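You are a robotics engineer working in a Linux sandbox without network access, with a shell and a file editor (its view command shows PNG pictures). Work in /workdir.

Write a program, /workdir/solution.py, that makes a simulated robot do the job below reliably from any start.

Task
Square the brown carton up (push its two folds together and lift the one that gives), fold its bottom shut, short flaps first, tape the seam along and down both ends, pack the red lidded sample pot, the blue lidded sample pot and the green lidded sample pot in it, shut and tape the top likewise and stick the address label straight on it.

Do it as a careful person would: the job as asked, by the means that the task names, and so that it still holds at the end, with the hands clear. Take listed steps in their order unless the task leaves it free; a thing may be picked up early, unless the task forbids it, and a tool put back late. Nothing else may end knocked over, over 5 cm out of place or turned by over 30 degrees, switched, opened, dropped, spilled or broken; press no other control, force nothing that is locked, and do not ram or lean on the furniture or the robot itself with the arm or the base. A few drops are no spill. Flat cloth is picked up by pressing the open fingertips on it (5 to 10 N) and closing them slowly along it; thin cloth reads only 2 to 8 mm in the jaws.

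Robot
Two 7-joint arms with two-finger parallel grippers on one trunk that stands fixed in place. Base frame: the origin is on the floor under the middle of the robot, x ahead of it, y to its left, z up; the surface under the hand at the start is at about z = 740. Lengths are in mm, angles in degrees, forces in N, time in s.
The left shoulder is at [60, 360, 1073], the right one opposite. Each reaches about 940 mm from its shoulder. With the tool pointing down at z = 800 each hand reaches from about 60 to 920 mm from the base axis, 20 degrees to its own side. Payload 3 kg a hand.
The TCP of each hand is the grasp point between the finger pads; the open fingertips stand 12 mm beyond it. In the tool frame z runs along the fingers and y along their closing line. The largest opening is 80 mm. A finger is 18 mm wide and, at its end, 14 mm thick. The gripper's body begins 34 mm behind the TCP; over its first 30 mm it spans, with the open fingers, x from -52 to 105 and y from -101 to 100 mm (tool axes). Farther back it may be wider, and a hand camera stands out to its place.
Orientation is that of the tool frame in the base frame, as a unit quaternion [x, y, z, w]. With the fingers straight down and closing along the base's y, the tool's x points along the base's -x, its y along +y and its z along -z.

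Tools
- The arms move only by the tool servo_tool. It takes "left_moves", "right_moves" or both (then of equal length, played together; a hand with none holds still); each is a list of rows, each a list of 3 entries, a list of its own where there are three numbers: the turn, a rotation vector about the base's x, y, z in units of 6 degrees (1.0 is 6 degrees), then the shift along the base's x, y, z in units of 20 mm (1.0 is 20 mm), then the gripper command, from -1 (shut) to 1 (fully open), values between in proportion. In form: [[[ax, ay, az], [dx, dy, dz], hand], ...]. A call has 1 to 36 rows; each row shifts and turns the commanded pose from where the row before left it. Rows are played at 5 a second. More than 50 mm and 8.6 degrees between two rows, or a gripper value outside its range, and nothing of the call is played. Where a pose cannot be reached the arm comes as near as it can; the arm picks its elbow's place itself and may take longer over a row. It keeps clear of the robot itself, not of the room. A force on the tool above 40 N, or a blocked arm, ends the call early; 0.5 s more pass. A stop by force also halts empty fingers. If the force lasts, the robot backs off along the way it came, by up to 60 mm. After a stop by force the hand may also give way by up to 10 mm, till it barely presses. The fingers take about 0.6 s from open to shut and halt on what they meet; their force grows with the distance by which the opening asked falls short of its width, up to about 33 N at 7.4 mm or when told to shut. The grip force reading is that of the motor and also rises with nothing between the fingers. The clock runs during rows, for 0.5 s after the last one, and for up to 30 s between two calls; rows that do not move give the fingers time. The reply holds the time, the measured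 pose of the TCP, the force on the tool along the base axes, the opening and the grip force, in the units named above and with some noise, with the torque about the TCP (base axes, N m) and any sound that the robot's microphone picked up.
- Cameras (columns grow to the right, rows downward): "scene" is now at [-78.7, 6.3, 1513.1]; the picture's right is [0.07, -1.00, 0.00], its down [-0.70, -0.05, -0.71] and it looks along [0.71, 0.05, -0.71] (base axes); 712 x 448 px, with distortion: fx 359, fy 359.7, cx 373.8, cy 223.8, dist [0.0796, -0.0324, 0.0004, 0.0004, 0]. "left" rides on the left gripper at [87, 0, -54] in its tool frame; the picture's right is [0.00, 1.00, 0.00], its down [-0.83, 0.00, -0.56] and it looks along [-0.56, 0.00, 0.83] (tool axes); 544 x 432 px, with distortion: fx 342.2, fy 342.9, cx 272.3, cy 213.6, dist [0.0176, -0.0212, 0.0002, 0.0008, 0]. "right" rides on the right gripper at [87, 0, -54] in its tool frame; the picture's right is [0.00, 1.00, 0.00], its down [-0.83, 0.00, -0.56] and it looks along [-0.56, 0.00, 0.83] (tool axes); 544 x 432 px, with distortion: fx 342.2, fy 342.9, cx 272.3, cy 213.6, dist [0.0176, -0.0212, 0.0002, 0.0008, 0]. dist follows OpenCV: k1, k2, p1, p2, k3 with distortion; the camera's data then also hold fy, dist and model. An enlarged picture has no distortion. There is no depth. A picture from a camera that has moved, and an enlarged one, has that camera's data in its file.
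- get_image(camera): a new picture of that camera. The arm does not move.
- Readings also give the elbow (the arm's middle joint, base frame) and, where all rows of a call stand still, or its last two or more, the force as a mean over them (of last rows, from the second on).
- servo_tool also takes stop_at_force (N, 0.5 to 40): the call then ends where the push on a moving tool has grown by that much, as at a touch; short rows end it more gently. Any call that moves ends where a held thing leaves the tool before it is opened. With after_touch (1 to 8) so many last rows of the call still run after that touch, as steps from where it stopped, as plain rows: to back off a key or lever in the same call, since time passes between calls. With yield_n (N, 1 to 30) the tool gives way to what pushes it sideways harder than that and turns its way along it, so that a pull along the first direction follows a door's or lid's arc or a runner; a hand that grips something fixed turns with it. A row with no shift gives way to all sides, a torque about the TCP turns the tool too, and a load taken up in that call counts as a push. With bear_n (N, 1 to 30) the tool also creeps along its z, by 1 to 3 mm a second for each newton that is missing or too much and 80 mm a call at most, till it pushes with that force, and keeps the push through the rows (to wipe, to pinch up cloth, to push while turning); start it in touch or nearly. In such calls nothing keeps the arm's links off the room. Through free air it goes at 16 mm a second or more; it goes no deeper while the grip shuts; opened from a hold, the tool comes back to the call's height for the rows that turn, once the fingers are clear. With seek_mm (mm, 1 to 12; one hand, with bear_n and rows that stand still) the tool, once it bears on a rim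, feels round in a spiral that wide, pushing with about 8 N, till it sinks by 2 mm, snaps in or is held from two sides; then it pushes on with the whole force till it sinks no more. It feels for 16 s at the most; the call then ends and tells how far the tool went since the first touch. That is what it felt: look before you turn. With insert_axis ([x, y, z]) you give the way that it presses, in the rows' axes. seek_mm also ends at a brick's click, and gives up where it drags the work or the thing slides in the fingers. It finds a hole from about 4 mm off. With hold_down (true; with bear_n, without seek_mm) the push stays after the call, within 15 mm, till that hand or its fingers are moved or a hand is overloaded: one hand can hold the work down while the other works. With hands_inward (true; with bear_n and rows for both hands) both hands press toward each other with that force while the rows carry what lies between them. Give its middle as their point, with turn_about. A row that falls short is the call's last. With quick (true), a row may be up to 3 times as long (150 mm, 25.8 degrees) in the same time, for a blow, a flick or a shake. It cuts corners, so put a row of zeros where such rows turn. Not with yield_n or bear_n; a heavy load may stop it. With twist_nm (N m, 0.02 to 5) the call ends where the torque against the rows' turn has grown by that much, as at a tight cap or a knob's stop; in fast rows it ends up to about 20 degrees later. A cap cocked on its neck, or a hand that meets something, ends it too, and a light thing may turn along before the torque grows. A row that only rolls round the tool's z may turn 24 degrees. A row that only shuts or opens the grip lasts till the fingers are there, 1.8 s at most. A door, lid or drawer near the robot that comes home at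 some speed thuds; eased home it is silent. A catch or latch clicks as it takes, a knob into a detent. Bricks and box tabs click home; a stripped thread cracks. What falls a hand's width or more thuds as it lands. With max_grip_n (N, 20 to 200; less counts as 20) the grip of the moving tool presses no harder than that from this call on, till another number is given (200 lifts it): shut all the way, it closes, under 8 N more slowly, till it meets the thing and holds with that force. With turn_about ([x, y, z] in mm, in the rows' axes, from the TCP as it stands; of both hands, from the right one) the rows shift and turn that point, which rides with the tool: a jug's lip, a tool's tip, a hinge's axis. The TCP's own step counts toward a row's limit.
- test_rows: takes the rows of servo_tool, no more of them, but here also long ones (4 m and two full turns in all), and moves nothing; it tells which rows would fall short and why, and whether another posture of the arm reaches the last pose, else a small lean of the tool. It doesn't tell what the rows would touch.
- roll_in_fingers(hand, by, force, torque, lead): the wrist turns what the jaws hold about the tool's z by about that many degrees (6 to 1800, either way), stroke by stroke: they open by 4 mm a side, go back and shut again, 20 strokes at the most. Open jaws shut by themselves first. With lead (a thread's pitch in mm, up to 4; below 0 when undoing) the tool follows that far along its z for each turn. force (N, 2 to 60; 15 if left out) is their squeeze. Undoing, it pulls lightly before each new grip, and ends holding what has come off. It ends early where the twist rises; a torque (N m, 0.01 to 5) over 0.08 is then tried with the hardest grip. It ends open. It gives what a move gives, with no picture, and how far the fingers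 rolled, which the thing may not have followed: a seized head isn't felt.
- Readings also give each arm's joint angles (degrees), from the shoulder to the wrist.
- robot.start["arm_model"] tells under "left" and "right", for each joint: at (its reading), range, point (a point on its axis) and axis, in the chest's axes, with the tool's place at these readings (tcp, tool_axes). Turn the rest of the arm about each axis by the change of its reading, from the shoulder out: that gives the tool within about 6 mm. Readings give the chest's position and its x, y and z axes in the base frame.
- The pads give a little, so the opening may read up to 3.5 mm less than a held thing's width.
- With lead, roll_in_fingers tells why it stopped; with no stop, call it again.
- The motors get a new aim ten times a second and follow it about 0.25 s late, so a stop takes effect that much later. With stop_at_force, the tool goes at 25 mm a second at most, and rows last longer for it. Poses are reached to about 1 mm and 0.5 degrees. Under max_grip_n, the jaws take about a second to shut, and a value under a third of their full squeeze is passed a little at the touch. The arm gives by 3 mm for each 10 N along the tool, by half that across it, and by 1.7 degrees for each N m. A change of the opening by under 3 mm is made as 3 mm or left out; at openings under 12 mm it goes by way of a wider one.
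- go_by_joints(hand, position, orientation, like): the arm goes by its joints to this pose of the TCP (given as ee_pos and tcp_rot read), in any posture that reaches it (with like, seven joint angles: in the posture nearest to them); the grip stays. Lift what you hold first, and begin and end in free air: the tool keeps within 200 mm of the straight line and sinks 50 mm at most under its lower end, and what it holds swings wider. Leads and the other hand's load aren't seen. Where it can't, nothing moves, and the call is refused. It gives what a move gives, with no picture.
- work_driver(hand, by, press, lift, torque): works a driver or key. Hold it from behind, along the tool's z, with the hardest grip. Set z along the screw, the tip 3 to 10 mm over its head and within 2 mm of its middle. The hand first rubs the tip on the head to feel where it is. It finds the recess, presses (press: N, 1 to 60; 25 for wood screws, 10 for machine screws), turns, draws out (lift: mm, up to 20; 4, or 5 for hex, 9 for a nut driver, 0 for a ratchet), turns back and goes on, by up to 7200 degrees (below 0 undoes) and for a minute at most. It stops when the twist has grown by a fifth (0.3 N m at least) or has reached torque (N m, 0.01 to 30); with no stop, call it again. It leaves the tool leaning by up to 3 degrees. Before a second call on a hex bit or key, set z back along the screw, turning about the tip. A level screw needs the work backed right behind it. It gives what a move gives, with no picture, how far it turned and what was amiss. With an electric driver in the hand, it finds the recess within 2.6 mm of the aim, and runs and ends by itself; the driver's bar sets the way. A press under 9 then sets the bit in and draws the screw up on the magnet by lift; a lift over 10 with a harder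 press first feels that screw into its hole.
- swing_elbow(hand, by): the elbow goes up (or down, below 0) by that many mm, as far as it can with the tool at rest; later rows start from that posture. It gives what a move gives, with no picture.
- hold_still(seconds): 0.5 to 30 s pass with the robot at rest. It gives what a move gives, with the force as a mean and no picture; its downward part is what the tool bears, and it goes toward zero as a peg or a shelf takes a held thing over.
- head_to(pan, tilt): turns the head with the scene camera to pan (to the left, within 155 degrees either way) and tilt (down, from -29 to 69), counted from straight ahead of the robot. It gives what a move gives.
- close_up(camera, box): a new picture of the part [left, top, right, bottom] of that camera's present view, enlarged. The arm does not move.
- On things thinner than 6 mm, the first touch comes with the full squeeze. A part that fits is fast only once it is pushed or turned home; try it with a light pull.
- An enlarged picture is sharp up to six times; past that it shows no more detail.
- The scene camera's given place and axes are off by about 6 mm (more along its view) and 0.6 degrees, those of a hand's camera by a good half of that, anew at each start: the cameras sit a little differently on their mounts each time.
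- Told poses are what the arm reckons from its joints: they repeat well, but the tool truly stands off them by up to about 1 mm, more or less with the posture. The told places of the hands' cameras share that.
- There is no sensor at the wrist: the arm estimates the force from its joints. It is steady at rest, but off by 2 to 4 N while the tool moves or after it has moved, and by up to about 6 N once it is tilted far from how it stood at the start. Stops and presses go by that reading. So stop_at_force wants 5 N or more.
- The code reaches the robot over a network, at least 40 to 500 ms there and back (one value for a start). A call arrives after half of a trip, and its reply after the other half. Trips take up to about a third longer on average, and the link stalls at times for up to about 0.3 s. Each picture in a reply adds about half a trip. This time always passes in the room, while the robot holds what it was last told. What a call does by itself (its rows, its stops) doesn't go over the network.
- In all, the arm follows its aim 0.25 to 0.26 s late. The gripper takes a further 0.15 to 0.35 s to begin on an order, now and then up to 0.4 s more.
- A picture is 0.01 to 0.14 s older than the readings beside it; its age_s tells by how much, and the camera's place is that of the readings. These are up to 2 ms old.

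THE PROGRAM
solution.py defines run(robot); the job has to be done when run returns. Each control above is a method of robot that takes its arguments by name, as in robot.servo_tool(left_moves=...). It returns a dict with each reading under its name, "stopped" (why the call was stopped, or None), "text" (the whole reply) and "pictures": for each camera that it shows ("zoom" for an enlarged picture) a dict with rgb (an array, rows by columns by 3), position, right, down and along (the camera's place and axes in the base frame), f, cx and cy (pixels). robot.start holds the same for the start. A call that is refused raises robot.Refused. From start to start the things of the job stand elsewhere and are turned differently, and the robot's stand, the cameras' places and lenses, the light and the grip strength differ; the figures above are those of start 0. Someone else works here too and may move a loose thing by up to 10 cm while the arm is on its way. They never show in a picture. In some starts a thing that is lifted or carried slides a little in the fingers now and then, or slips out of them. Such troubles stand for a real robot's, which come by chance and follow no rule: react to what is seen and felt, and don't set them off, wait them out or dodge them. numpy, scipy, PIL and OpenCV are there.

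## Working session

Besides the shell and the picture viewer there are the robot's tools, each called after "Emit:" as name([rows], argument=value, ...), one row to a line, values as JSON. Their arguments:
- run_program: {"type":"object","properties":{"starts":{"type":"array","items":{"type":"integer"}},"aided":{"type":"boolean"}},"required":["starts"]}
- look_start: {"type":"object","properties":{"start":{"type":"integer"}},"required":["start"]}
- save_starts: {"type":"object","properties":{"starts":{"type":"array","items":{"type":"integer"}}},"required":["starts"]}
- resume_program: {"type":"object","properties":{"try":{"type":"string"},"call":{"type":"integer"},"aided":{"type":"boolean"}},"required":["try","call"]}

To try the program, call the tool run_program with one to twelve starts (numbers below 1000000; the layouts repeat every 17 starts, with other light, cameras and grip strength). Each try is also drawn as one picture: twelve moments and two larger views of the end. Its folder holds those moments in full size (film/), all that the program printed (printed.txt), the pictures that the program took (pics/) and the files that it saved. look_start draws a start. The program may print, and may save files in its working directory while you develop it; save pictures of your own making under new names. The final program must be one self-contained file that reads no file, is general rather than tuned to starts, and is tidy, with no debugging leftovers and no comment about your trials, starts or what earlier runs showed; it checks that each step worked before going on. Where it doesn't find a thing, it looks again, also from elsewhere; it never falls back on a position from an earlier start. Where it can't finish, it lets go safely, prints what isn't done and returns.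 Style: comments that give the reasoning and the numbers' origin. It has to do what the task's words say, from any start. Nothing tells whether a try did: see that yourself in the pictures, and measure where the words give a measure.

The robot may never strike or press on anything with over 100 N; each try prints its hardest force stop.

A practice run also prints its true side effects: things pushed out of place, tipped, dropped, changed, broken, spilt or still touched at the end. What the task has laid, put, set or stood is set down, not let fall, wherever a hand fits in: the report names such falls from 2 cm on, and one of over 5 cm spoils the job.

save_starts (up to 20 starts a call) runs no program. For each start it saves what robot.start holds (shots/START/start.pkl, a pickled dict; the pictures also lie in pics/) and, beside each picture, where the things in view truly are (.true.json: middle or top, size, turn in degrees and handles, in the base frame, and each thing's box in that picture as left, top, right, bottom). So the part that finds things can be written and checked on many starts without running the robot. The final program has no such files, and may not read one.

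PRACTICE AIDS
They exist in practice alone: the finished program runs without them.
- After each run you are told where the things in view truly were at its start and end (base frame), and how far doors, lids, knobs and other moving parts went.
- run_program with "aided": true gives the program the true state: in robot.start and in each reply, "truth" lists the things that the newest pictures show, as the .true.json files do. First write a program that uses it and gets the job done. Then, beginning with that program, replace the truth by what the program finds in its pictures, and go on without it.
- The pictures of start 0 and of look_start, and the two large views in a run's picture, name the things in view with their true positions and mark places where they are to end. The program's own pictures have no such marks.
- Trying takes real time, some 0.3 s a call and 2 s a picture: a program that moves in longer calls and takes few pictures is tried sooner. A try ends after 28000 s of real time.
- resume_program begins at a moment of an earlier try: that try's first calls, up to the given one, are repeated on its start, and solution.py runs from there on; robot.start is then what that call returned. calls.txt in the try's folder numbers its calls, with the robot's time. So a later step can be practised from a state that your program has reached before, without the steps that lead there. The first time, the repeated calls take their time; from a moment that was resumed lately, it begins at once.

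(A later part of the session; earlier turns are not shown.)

View /workdir/v/e1.png

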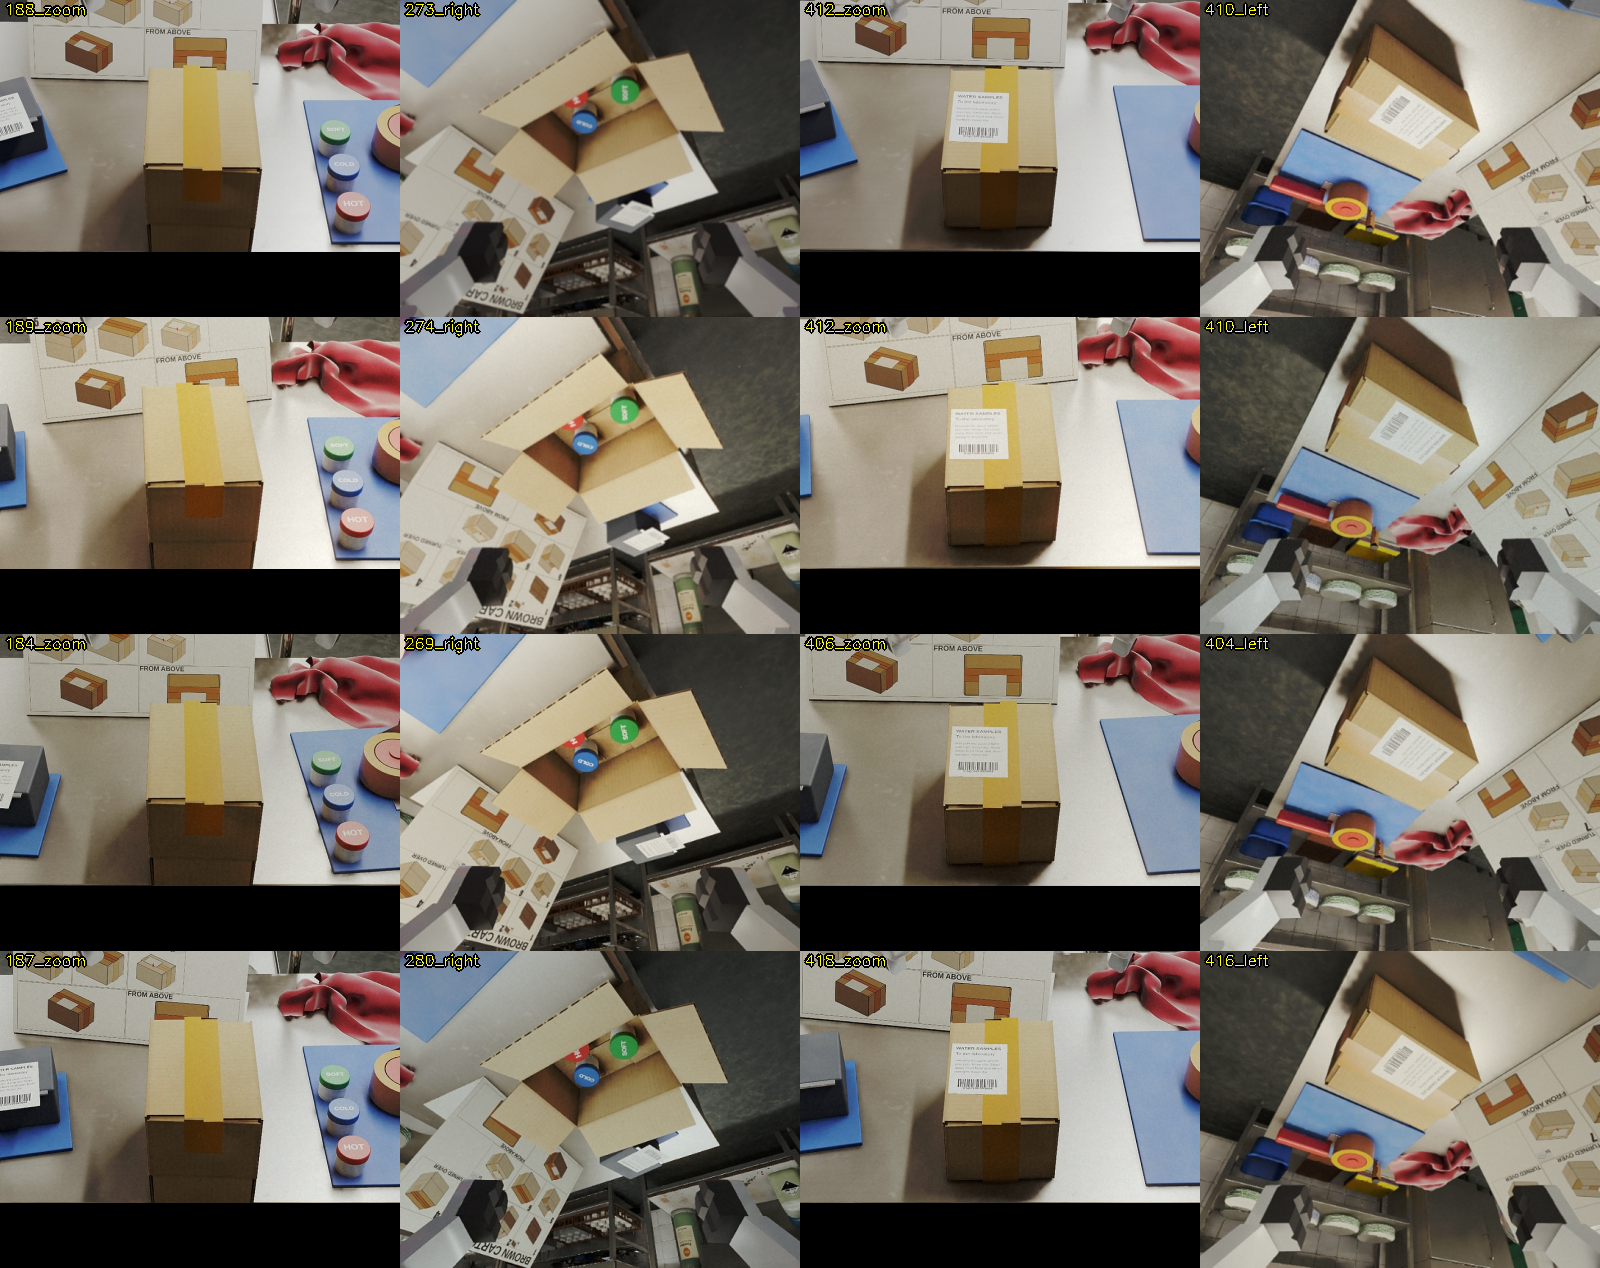

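View /workdir/v/e2.png

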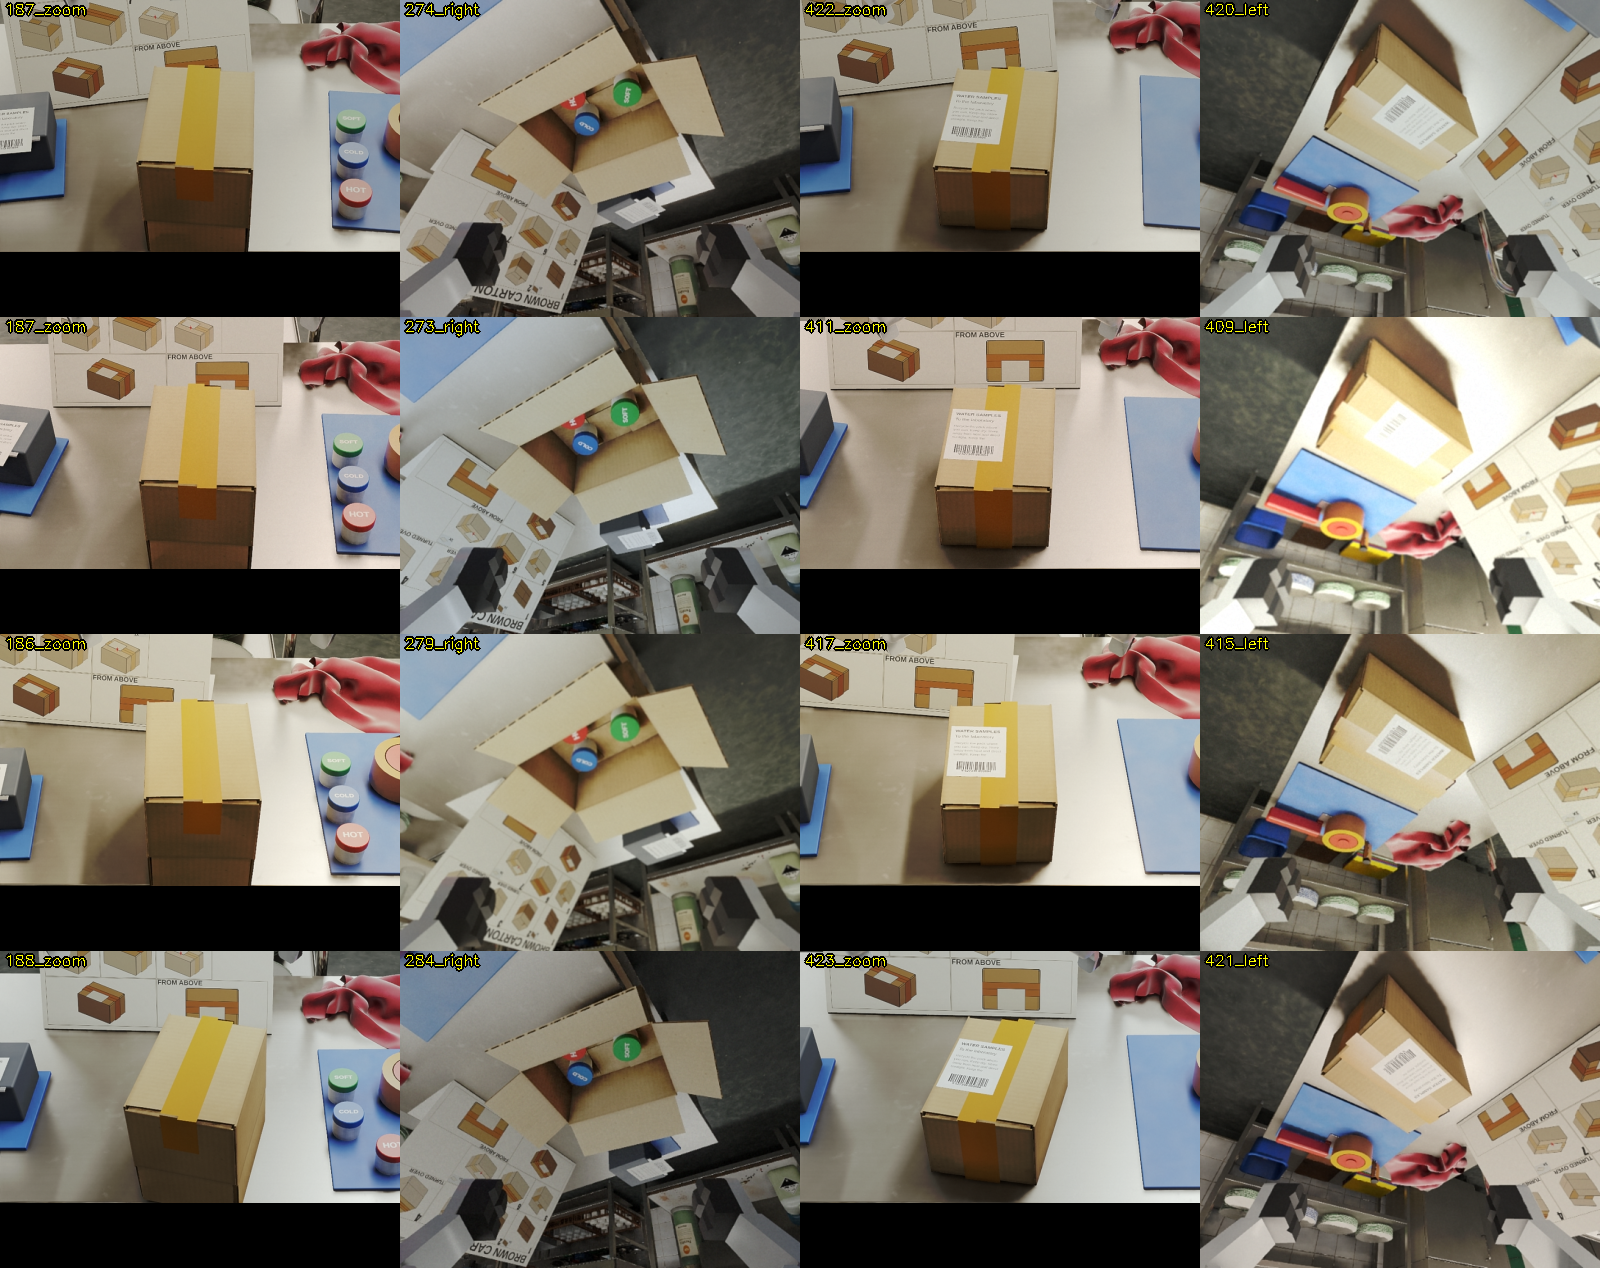

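View /workdir/v/e3.png

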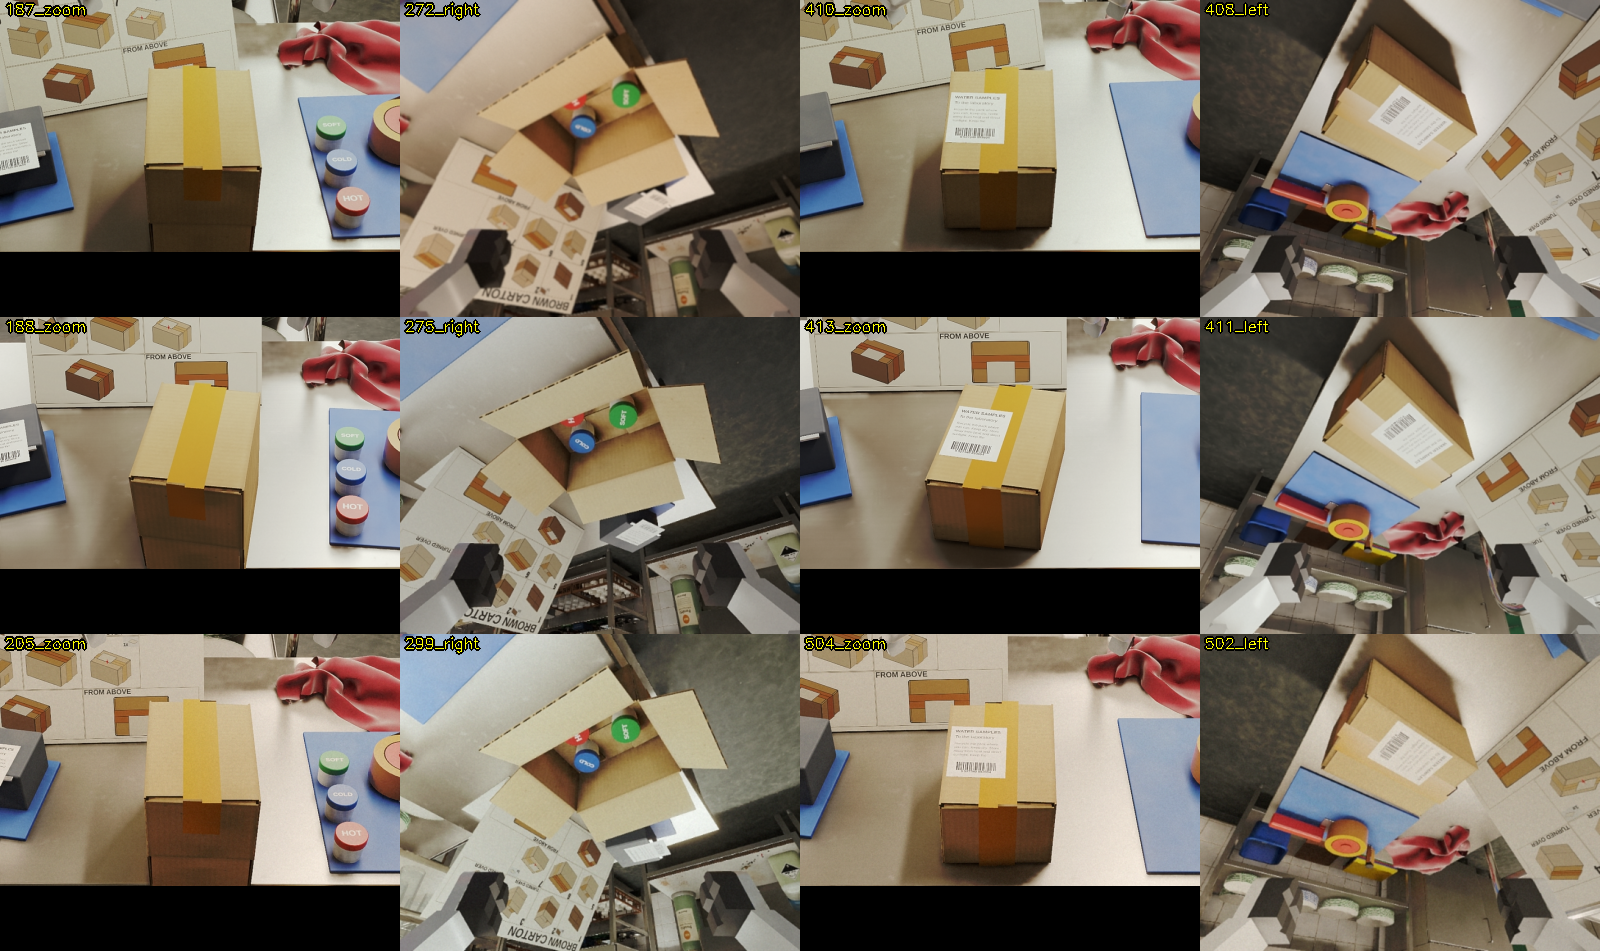

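```bash
cd /workdir && sed -n 900,1300p solution.py
```

```text
            for stage in range(len(far)):
                self.arms.move(**{hand: poses(thing)[stage]})
                seen = self.eyes.find([thing], self.eyes.take([hand]), fixed=self.others(thing))
                if not seen:
                    break
                thing = seen
            else:
                last = poses(thing)[-1]
                if posture:
                    self.arms.go_by_joints(hand, shifted(last, 140 * Z), posture)
                self.arms.move(**{hand: last}, step=25)
                if self.eyes.still_there(thing, self.eyes.take([hand]), self.others(thing)):
                    return thing
            thing = self.seek(thing, hand)
        raise Failed(f'the {thing.name} does not stay in its place')

    def pick(self, name, grip_of, width, heights):
        """Lifts the gun or a pot through those heights with the right hand, again if it slips out. Returns
        the grip's pose at the place where it lay at first, since it belongs there."""
        arms, home = self.arms, None
        for _ in range(4):
            thing = self.loose[name] = self.approach(
                'right', self.loose[name], lambda thing: [shifted(grip_of(thing), up * Z) for up in (130, 38)])
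            grip, home = grip_of(thing), home or thing
            if not arms.move(right=grip, step=5, stop_at_force=15, may_stop=True):
                arms.move(right=Pose(gap=0))
                if abs(arms.gap('right') - width) < 3:
                    arms.move(right=[Pose(grip.p + up * Z) for up in heights], step=20, may_stop=True)
                    if abs(arms.gap('right') - width) < 3:
                        self.loose[name] = home
                        return grip_of(home)
            print(f'Trying again: the {name} is not in the hand.')
            arms.move(right=Pose(gap=grip.gap))
            arms.move(right=Pose(grip.p + heights[-1] * Z))
        raise Failed(f'the {name} cannot be picked up')

    def put_back(self, grip, lift):
        """Sets what the right hand carries down where it was taken, by touch."""
        arms, held = self.arms, grip._replace(gap=None)
        self.release = None
        if arms.gap('right') > 10:      # else it has slipped out on the way
            arms.move(right=[shifted(held, lift * Z), shifted(held, 30 * Z)])
            arms.move(right=shifted(held, -5 * Z), step=4, stop_at_force=6, may_stop=True)
            arms.move(right=Pose(gap=grip.gap))
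            arms.move(right=shifted(grip, 150 * Z), step=20)

    def top_frame(self):
        """Level with the upper long creases, x ahead and y to the left along the carton's sides."""
        carton = self.carton
        return Frame((carton.x, carton.y, CREASE_Z[carton.rests_on]), nearest(carton.yaw, 0, 90))

    def survey(self):
        """Finds everything on the table. Fitting the large things to views from many sides also tells how
        the cameras sit on their mounts, which the small things and all later looks depend on."""
        arms, eyes = self.arms, self.eyes
        table, reach = vec(700, 0, TABLE + 20), (204, 564)

        def everywhere(guess, views):
            seen = eyes.find([guess], views, reach, 54)
            require(seen, f'the {guess.name} is not to be seen')
            return seen

        arms.call('head_to', pan=0, tilt=45)
        self.park()
        if self.carton:     # a second try: from elsewhere
            arms.move(**{hand: view_pose(table + side * 280 * Y, -30 * side, 25, 420) for hand, side in SIDE.items()})
        self.carton = Carton(*table[:2], -90, 'side', FLAT)
        overview = eyes.take(SIDE, table, 480)
        guesses = self.carton, Board(*table[:2]), Feeder(*table[:2])
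        large = [search(guess, overview, reach, 54)[0] for guess in guesses]
        large, _ = eyes.refine(large, overview, blurs=(8, 8, 6, 6, 4, 4, 3, 3))
        middle, views = large[0].middle(), list(overview)
        middle[:2] = np.clip(middle[:2], (550, -150), (780, 200))
        for heading, tilt, distance, aside in ((0, 27, 330, 150), (50, 40, 420, 0), (95, 35, 380, 0)):
            arms.move(**{hand: view_pose(middle + side * aside * Y, -heading * side, tilt, distance)
                         for hand, side in SIDE.items()})
            views += eyes.take(SIDE)
        views += eyes.take((), middle)
        blurs = (8, 6, 5, 4, 3, 3, 2, 2, 1.5, 1.5, 1, 1, 1)
        large, shares = eyes.refine(large, views, blurs=blurs)
        for thing, share in zip(large, shares):
            require(share > 0.25, f'the {thing.name} is not to be seen')
        (self.carton, self.board, self.feeder), _ = eyes.refine(large, views, blurs=blurs, learn=True)
        for guess in (Gun(*table[:2]), *(Pot(*table[:2], colour=colour) for colour in POT_SLOTS)):
            self.loose[guess.name] = everywhere(guess, overview)
        # The station leaves the open flaps room beside the board. If that puts it far to the left, the
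        # carton is turned toward the right shoulder, so that the gun still reaches its far end.
        y = self.board_edge() + 190
        self.station = Thing(STATION_X, y, -np.clip((y + 30) / 10, 0, 12))
        self.expected = self.carton

    def board_edge(self):
        """The y of the board's left edge, beside the place of work."""
        board = self.board
        return board.y + 115 / cosd(board.yaw) + (SQUARING_X - board.x) * np.tan(np.radians(board.yaw))

    # ---- squaring

    def square(self):
        if self.carton.shear < 25:
            self.slide_flat()
            self.push_folds()
            require(self.carton.shear > 25, 'the carton stayed flat')
        if self.carton.shear < 70:
            self.overfold()
            require(self.carton.shear > 70, 'the carton sprang back')

    def slide_flat(self):
        """Drags the flat carton straight, with just a finger's room between its right fold and the board."""
        arms, start = self.arms, self.carton
        goal = replace(start, x=SQUARING_X, y=self.board_edge() + 29 + FLAT_RIGHT, yaw=-90.0, shear=FLAT)

        def press(side, part, height):
            # The two layers are 7 and 8 mm thick under the hands, so a height of 4 presses with about 8 N.
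            x, y, yaw = (getattr(start, name) * (1 - part) + getattr(goal, name) * part for name in ('x', 'y', 'yaw'))
            along = -60 if side > 0 else 200
            return Frame((x, y, TABLE), yaw).tips((along, 0, height + (side < 0)), down(side * X), 0)

        arms.both(press, [(0, 200), (0, 25)])
        arms.both(press, [(0, 4)], step=5)
        require(self.eyes.still_there(start, self.eyes.take(SIDE, start.middle())), 'the carton was moved')
        arms.both(press, [(1, 4)], step=8, turn=2)
        arms.both(press, [(1, 40), (1, 250)])
        require(self.look(goal).apart(goal) < 15, 'the carton did not slide to its place')

    def push_folds(self):
        """Pushes the two folds together and lifts the right one, which gives, along its arc. The left fold
        lies on the table; it follows to the right, which keeps the rising wall's hands off the feeder."""
        arms, frame = self.arms, self.carton.frame()
        near, gap, first, top = -28, 16, max(self.carton.shear, FLAT), 84

        def slide(angle):
            return np.interp(angle, [max(first, 20), 55, top], [0, 36, 50])

        def force(angle):
            # Only friction lifts the fold: it needs a hard push at first and less as the walls gain leverage.
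            return np.interp(angle, [6, 11, 20, 32, 47], [33, 28, 20, 13, 5])

        def squeeze(angle):
            return force(angle) / 2.4 + slack       # the arms give by about 2.4 N a millimetre

        def left(angle, off=0.0, up=0.0):
            lean = np.interp(angle, [45, top], [0, 28])
            # The fingertips stay 3 mm clear of the table as they slide: in touch with it they can jam.
            rise = 2 * FINGER * sind(lean)
            x = FLAT_LEFT + squeeze(angle) + slide(angle) - CARD * sind(angle) + rise / np.tan(np.radians(angle))
            z = np.interp(angle, [11, 25], [2, 3]) + rise
            return frame.tips((x - off, near, z + up), rot(Y, -lean) @ down(-X), gap, x=-FINGER)

        def right(angle, off=0.0, up=0.0):
            x = FLAT_RIGHT - squeeze(angle) + slide(angle) + WIDTH * (cosd(angle) - 1) + CARD * sind(angle)
            # The tips meet the fold just under its crease, 8.4 mm up: pushed lower down, it stays shut.
            z = 5.5 + WIDTH * (sind(angle) - sind(FLAT))
            return frame.tips((x + off, near, z + up), down(-X), gap, x=FINGER)

        def push():
            return (arms.force('right') - arms.force('left')) @ frame.R[:, 0] / 2

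        def sweep(angles, loose=False):
            ways = [(a, (squeeze(a) + 3) * loose) for a in angles]
            arms.move(left=[left(*way) for way in ways], right=[right(*way) for way in ways])

        slack = -force(first) / 2.4 - 6
        arms.move(left=[left(first, 0, 250), left(first, 0, 20)], right=[right(first, 0, 250), right(first, 0, 20)])
        arms.move(left=left(first), right=right(first), step=5)
        self.release = lambda: sweep(steps(arms.reached('right', right, first, top), first, 3), loose=True)
        free, slack = push(), -3.0
        for _ in range(3):
            arms.move(left=left(first), right=right(first), step=3)
            missing = force(first) - (push() - free)
            if missing < 1.5:
                break
            slack += min(missing / 2.4, 4)
        self.expected = replace(self.carton, y=self.carton.y - 20, shear=12.0)
        sweep([a for a in np.r_[steps(FLAT, 11, 0.7), steps(11, 41, 2.5)[1:]] if a > first])
        require(push() - free < 17, 'the carton stayed flat')
        self.expected = replace(self.carton, y=self.carton.y - 46, shear=34.0)
        sweep(steps(41, top, 3)[1:])
        self.release = None
        # The stiff folds spring back to about a third of the way; the right hand lets them down gently.
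        arms.move(right=[right(a, slide(top) - slide(a) + (top - a) * 0.15) for a in steps(top - 4, 34, 4)])
        arms.move(left=left(top, 2, 15), right=right(34, 50, 25), step=10)
        arms.move(left=left(top, 2, 250), right=right(34, 50, 180))
        self.look(self.expected)

    def overfold(self):
        """Folds the carton well past square, so that it springs back to square. The right hand holds its
        raised corner between both fingers and presses it down, so the carton shears instead of tipping."""
        arms, frame, rest = self.arms, self.carton.frame(), self.carton.shear
        firm_at, top = 85, 136
        travel = max(0, self.carton.y - self.board_edge() - 154)      # to the right, for room to fold over

        def slide(angle):
            return np.interp(angle, [rest, max(66, rest + 5)], [0, travel]) - LENGTH / 2

        def backstop(angle, off=0.0, up=0.0):
            # The fingertips stay on one spot, 23 mm up the wall: sliding upward they would lift the carton.
            lean = np.interp(angle, [40, 72], [0, 35])
            z = CARD + 23 * sind(angle) + CARD * cosd(angle)
            x = slide(angle) + 23 * cosd(angle) - CARD * sind(angle) + 1.5
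            x -= off + 1.2 * max(0, angle - 87)
            return frame.tips((x, -28, z + up), rot(Y, -lean) @ down(-X), 16, x=-FINGER)

        def corner(angle, press, off=0.0):
            # One fingertip lies on the upper wall and the other 25 mm down the side wall.
            tilt = np.degrees(np.arcsin((CARD + 25 * sind(angle) + CARD * cosd(angle)) / 80))
            x = LENGTH + WIDTH * cosd(angle) + CARD * sind(angle)
            z = CARD + WIDTH * sind(angle) - CARD * cosd(angle)
            x -= min(25 * cosd(angle), 25 * sind(angle) * np.tan(np.radians(tilt))) + 4
            z -= 25 * sind(angle) + press
            return frame.tips((x + slide(angle) + off, 0, z), rot(Y, tilt) @ down(-Y), 80, y=-40)

        def press(angle):
            return np.interp(angle, [94, 108, 125], [depth, 0.7 * depth, 3])

        def let_back():
            # The folds spring back by about 50 degrees from wherever they were bent to.
            reached = arms.reached('right', lambda angle: corner(angle, 0), rest, top)
            back = max(rest, reached - 46)
            arms.move(right=[corner(a, 0, slide(reached) - slide(a)) for a in steps(reached, back, 3.5)])
            arms.nudge('right', frame.R @ vec(15, 0, 30), step=8)
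            arms.nudge('right', frame.R @ vec(65, 0, 100))

        arms.move(left=backstop(rest, 12, 250), right=corner(rest, -150, 12))
        arms.move(left=backstop(rest, 12, 40), right=corner(rest, -40, 12))
        arms.move(left=backstop(rest, 12), right=corner(rest, -3, 12), step=12)
        self.expected = replace(self.carton, y=self.carton.y - travel + 6, shear=80.0)
        self.release = let_back
        free, depth = arms.force('right')[2], 5.0
        angles = steps(rest, firm_at, 3)
        arms.move(left=[backstop(a) for a in angles],
                  right=[corner(a, np.interp(a, [60, firm_at], [-4, 0])) for a in angles])
        for _ in range(3):      # 22 N on top gives the table enough grip once the left hand has to leave
            arms.move(right=corner(firm_at, depth), step=1.5)
            missing = 22 - (arms.force('right')[2] - free)
            if missing < 2.5:
                break
            depth += min(missing / 2.6, 5)
        angles = steps(firm_at, 100, 1.5)
        arms.move(left=[backstop(a) for a in angles], right=[corner(a, press(a)) for a in angles])
        arms.move(left=[backstop(100, 25, 10), backstop(100, 50, 260)], step=20)
        arms.move(right=[corner(a, press(a)) for a in steps(100, top, 2)])
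        self.release = None
        let_back()
        self.look(self.expected)

    # ---- turning the carton about

    def tumble(self, start, goal, half, offset, pitch, lift, sag=0.0):
        """Clamps the carton between both hands and sets it down a quarter turn forward. Start and goal are
        (x, y, z, yaw) of its middle; the fingertips press half mm from there, at offset (x, z)."""
        arms = self.arms

        def clamp(side, part, out, up=0.0, across=0.0):
            x, y, _, yaw = vec(*start) * (1 - part) + vec(*goal) * part
            z = np.interp(part, [0, .15, .4, .7, 1], [start[2], start[2] + 50, lift, lift, goal[2] + 25])
            pitched = rot(Y, np.interp(part, [.08, .92], [0, 90]))
            at = pitched @ vec(offset[0], 0, offset[1]) + vec(0, side * (half + out) + across, up)
            R = pitched @ rot(Y, pitch) @ leaning(side, 50, -side * Y)
            return Frame((x, y, z), yaw).tips(at, R, 50, x=FINGER)

        def set_down():
            drop = max(arms.aim['left'].p[2] - TABLE - 60, 0)
            arms.move(**{hand: shifted(arms.aim[hand], -drop * Z) for hand in SIDE}, stop_at_force=8, may_stop=True)
            arms.move(**{hand: shifted(arms.aim[hand], side * 25 * Y) for hand, side in SIDE.items()}, step=8)

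        arms.both(clamp, [(0, 70, 170, sag), (0, 35, 60, sag)])
        arms.both(clamp, [(0, 15, 0, sag)], step=20)
        arms.both(clamp, [(0, -4)], step=4)         # about 8 N a side
        self.release = set_down
        arms.both(clamp, [(part, -4) for part in steps(0, 1, 1 / 24)[1:]])
        arms.both(clamp, [(1, -4, -25), (1, 10, -25)], step=5)
        self.release = None
        arms.both(clamp, [(1, 20, 40), (1, 70, 160)])

    def stand_up(self):
        carton, station = self.carton, self.station
        if carton.rests_on == 'side':
            self.expected = Carton(station.x, station.y, 90.0, 'flaps')
            # What is left of the shear has moved the upper walls aside; the clamp pushes them back.
            self.tumble((carton.x, carton.y, TABLE + WIDTH / 2 + CARD, carton.yaw + 90),
                        (station.x, station.y, TABLE + FLAP + LONG_CREASE, 0),
                        LENGTH / 2 + CARD, (0, 20), -45, 905, sag=-90 / np.tan(np.radians(carton.shear)))
            require(self.look(self.expected).rests_on == 'flaps', 'the carton did not stand up')

    def turn_lengthwise(self):
        """Turns the carton on the table by a standing long flap."""
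        arms, station = self.arms, self.station
        start = vec(self.carton.x, self.carton.y, nearest(self.carton.yaw - 90, 45, 180))
        goal = vec(station.x, station.y, station.yaw + 90)

        def hold(part, gap, up=0.0):
            x, y, yaw = start * (1 - part) + goal * part
            return Frame((x, y, CREASE_Z['flaps']), yaw).tips((-HALF_W, 0, 45 + up), down(Y), gap)

        self.expected = replace(self.carton, x=station.x, y=station.y, yaw=station.yaw,
                                shear=self.carton.shear, far=SHUT, near=SHUT, left=0.0, right=0.0)
        self.park('left')
        arms.move(right=[hold(0, 40, 110), hold(0, 40, 40)])
        arms.move(right=hold(0, 40), step=15)
        self.release = lambda: arms.move(right=Pose(gap=40))
        arms.move(right=Pose(gap=0))
        arms.move(right=[hold(part, 0) for part in steps(0, 1, 0.05)])
        self.release = None
        arms.move(right=Pose(gap=40))
        arms.move(right=hold(1, 40, 90), step=20)
        require(self.look(self.expected).apart(station) < 20, 'the carton did not turn')

    def turn_over(self):
        station, half = self.station, WIDTH / 2 + CARD
        end_z = TABLE + LENGTH / 2 + CARD
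        if self.carton.rests_on == 'flaps':
            carton = self.carton
            self.expected = Carton(station.x + 45, station.y, 0.0, 'end', **ALL_SHUT)
            self.tumble((carton.x, carton.y, CREASE_Z['flaps'] - LONG_CREASE, carton.yaw),
                        (station.x + 45, station.y, end_z, 0), half, (0, 0), -45, 925)
            self.look(self.expected)
        if self.carton.rests_on == 'end':
            carton = self.carton
            self.expected = Carton(station.x, station.y, station.yaw, 'bottom')
            self.tumble((carton.x, carton.y, end_z, carton.yaw),
                        (station.x, station.y, CREASE_Z['bottom'] - LONG_CREASE, station.yaw),
                        half, (-30, 35), -55, 925)
            self.look(self.expected)
        require(self.carton.rests_on == 'bottom', 'the carton did not turn over')

    # ---- flaps

    def fold_bottom_ends(self):
        """Folds both short flaps in and on into the empty carton, so far that they spring back to level.
        The carton stands crosswise: each hand pushes with its inner finger."""
        arms, frame = self.arms, self.top_frame()
        crease = SHORT_CREASE - LONG_CREASE

        def pose(side, inward, z):
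            return frame.tips((-8, side * (HALF_L - inward), crease + z), DOWN, 80)

        arms.both(pose, [(-110, 140), (-75, 45)])
        arms.both(pose, [(41 * sind(a) - 55, 41 * cosd(a) + 1) for a in steps(0, 88, 8)])
        arms.both(pose, [(-14, -22), (-24, -41), (-38, -42)], step=5)
        arms.both(pose, [(-24, -41), (-14, -22), (-16, 10), (-25, 95)], step=12)
        arms.both(pose, [(-70, 150)])
        carton = self.look(replace(self.carton, far=SHUT, near=SHUT), flaps=('far', 'near'))
        require(min(carton.far, carton.near) > 70, 'a short flap stayed up')
        self.carton = replace(carton, far=SHUT, near=SHUT)

    @staticmethod
    def end_pose(frame, side, length, z, gap, lean):
        """The left hand at the far end or the right one at the near end, its inner pad at that length."""
        return frame.tips((side * (length + gap / 2), 0, z), leaning(side, lean, -side * Y), gap)

    def splay(self):
        """Bends all four top flaps far outward, so that they stay out of the gripper's way. Opposite flaps
        are pushed together, which keeps the light carton in its place."""
        arms, frame = self.arms, self.top_frame()
        crease = SHORT_CREASE - LONG_CREASE

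        def long(side, angle, off=0.0, up=0.0):
            y = HALF_W + 52 * sind(angle) - CARD / 2 * cosd(angle)
            z = 52 * cosd(angle) + CARD / 2 * sind(angle)
            corner = np.interp(angle, [125, 155], [-FINGER, FINGER])
            return frame.tips((0, side * (y + off), z + up), leaning(side, 50, -side * Y), 50, x=corner)

        def short(side, length, z):
            return self.end_pose(frame, side, length, z + FINGER * sind(20), 44, 20)

        self.expected = replace(self.carton, far=-54.0, near=-54.0, left=-64.0, right=-64.0)
        arms.both(long, [(0, 60, 110), (0, 20, 70), (0, -18, 30)])
        arms.both(long, [(0, -20, 0)], step=10)
        arms.both(long, steps(0, 126, 6))
        arms.both(long, list(steps(120, 40, 10)) + [(30, 30, 50)])
        arms.both(short, [(93, 150), (93, 85)])
        arms.both(short, [(93, 36)], step=12)
        arms.both(short, [(HALF_L + 38 * sind(a) - CARD / 2 * cosd(a), crease + 38 * cosd(a) + CARD / 2 * sind(a))
                          for a in steps(0, 90, 9)])
        arms.both(short, [(139, -16)], step=5)
        arms.both(short, [(139, 0), (130, 35), (115, 130)], step=15)
        self.park()
        carton = self.look(self.expected, flaps=FLAPS)
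        require(max(getattr(carton, name) for name in FLAPS) < -40, 'a top flap stayed up')

    def fold_top_ends(self):
        """Brings the short flaps up by their rims and folds them in, as deep as the pots allow."""
        arms, frame = self.arms, self.top_frame()
        crease, start = SHORT_CREASE - LONG_CREASE, min(self.carton.far, self.carton.near, 0)

        def pose(side, length, z, lean=12):
            # The jaws open as the flap folds, which keeps the two grippers' bodies apart.
            gap = np.clip(2 * (102 - length), 0, 80)
            return self.end_pose(frame, side, length + THICK, z + FINGER * sind(lean), gap, lean)

        def rim(side, angle, off=0.0, up=0.0):
            return pose(side, HALF_L - FLAP * sind(angle) + 3 + off, crease + FLAP * cosd(angle) - 15 + up,
                        np.interp(angle, [-50, 0], [28, 15]))

        self.expected = replace(self.carton, far=69.0, near=69.0)
        arms.move(**{hand: shifted(rim(side, start, -20, 130), side * 130 * Y) for hand, side in SIDE.items()})
        arms.both(rim, [(start, -10, 90), (start, 8, 35)])
        arms.both(rim, [(start, 8)], step=15)
        arms.both(rim, steps(start, 0, 5))
        arms.both(pose, [(HALF_L - 40 * sind(a), crease + np.interp(a, [0, 45], [54, 40]) * cosd(a) + 1)
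```

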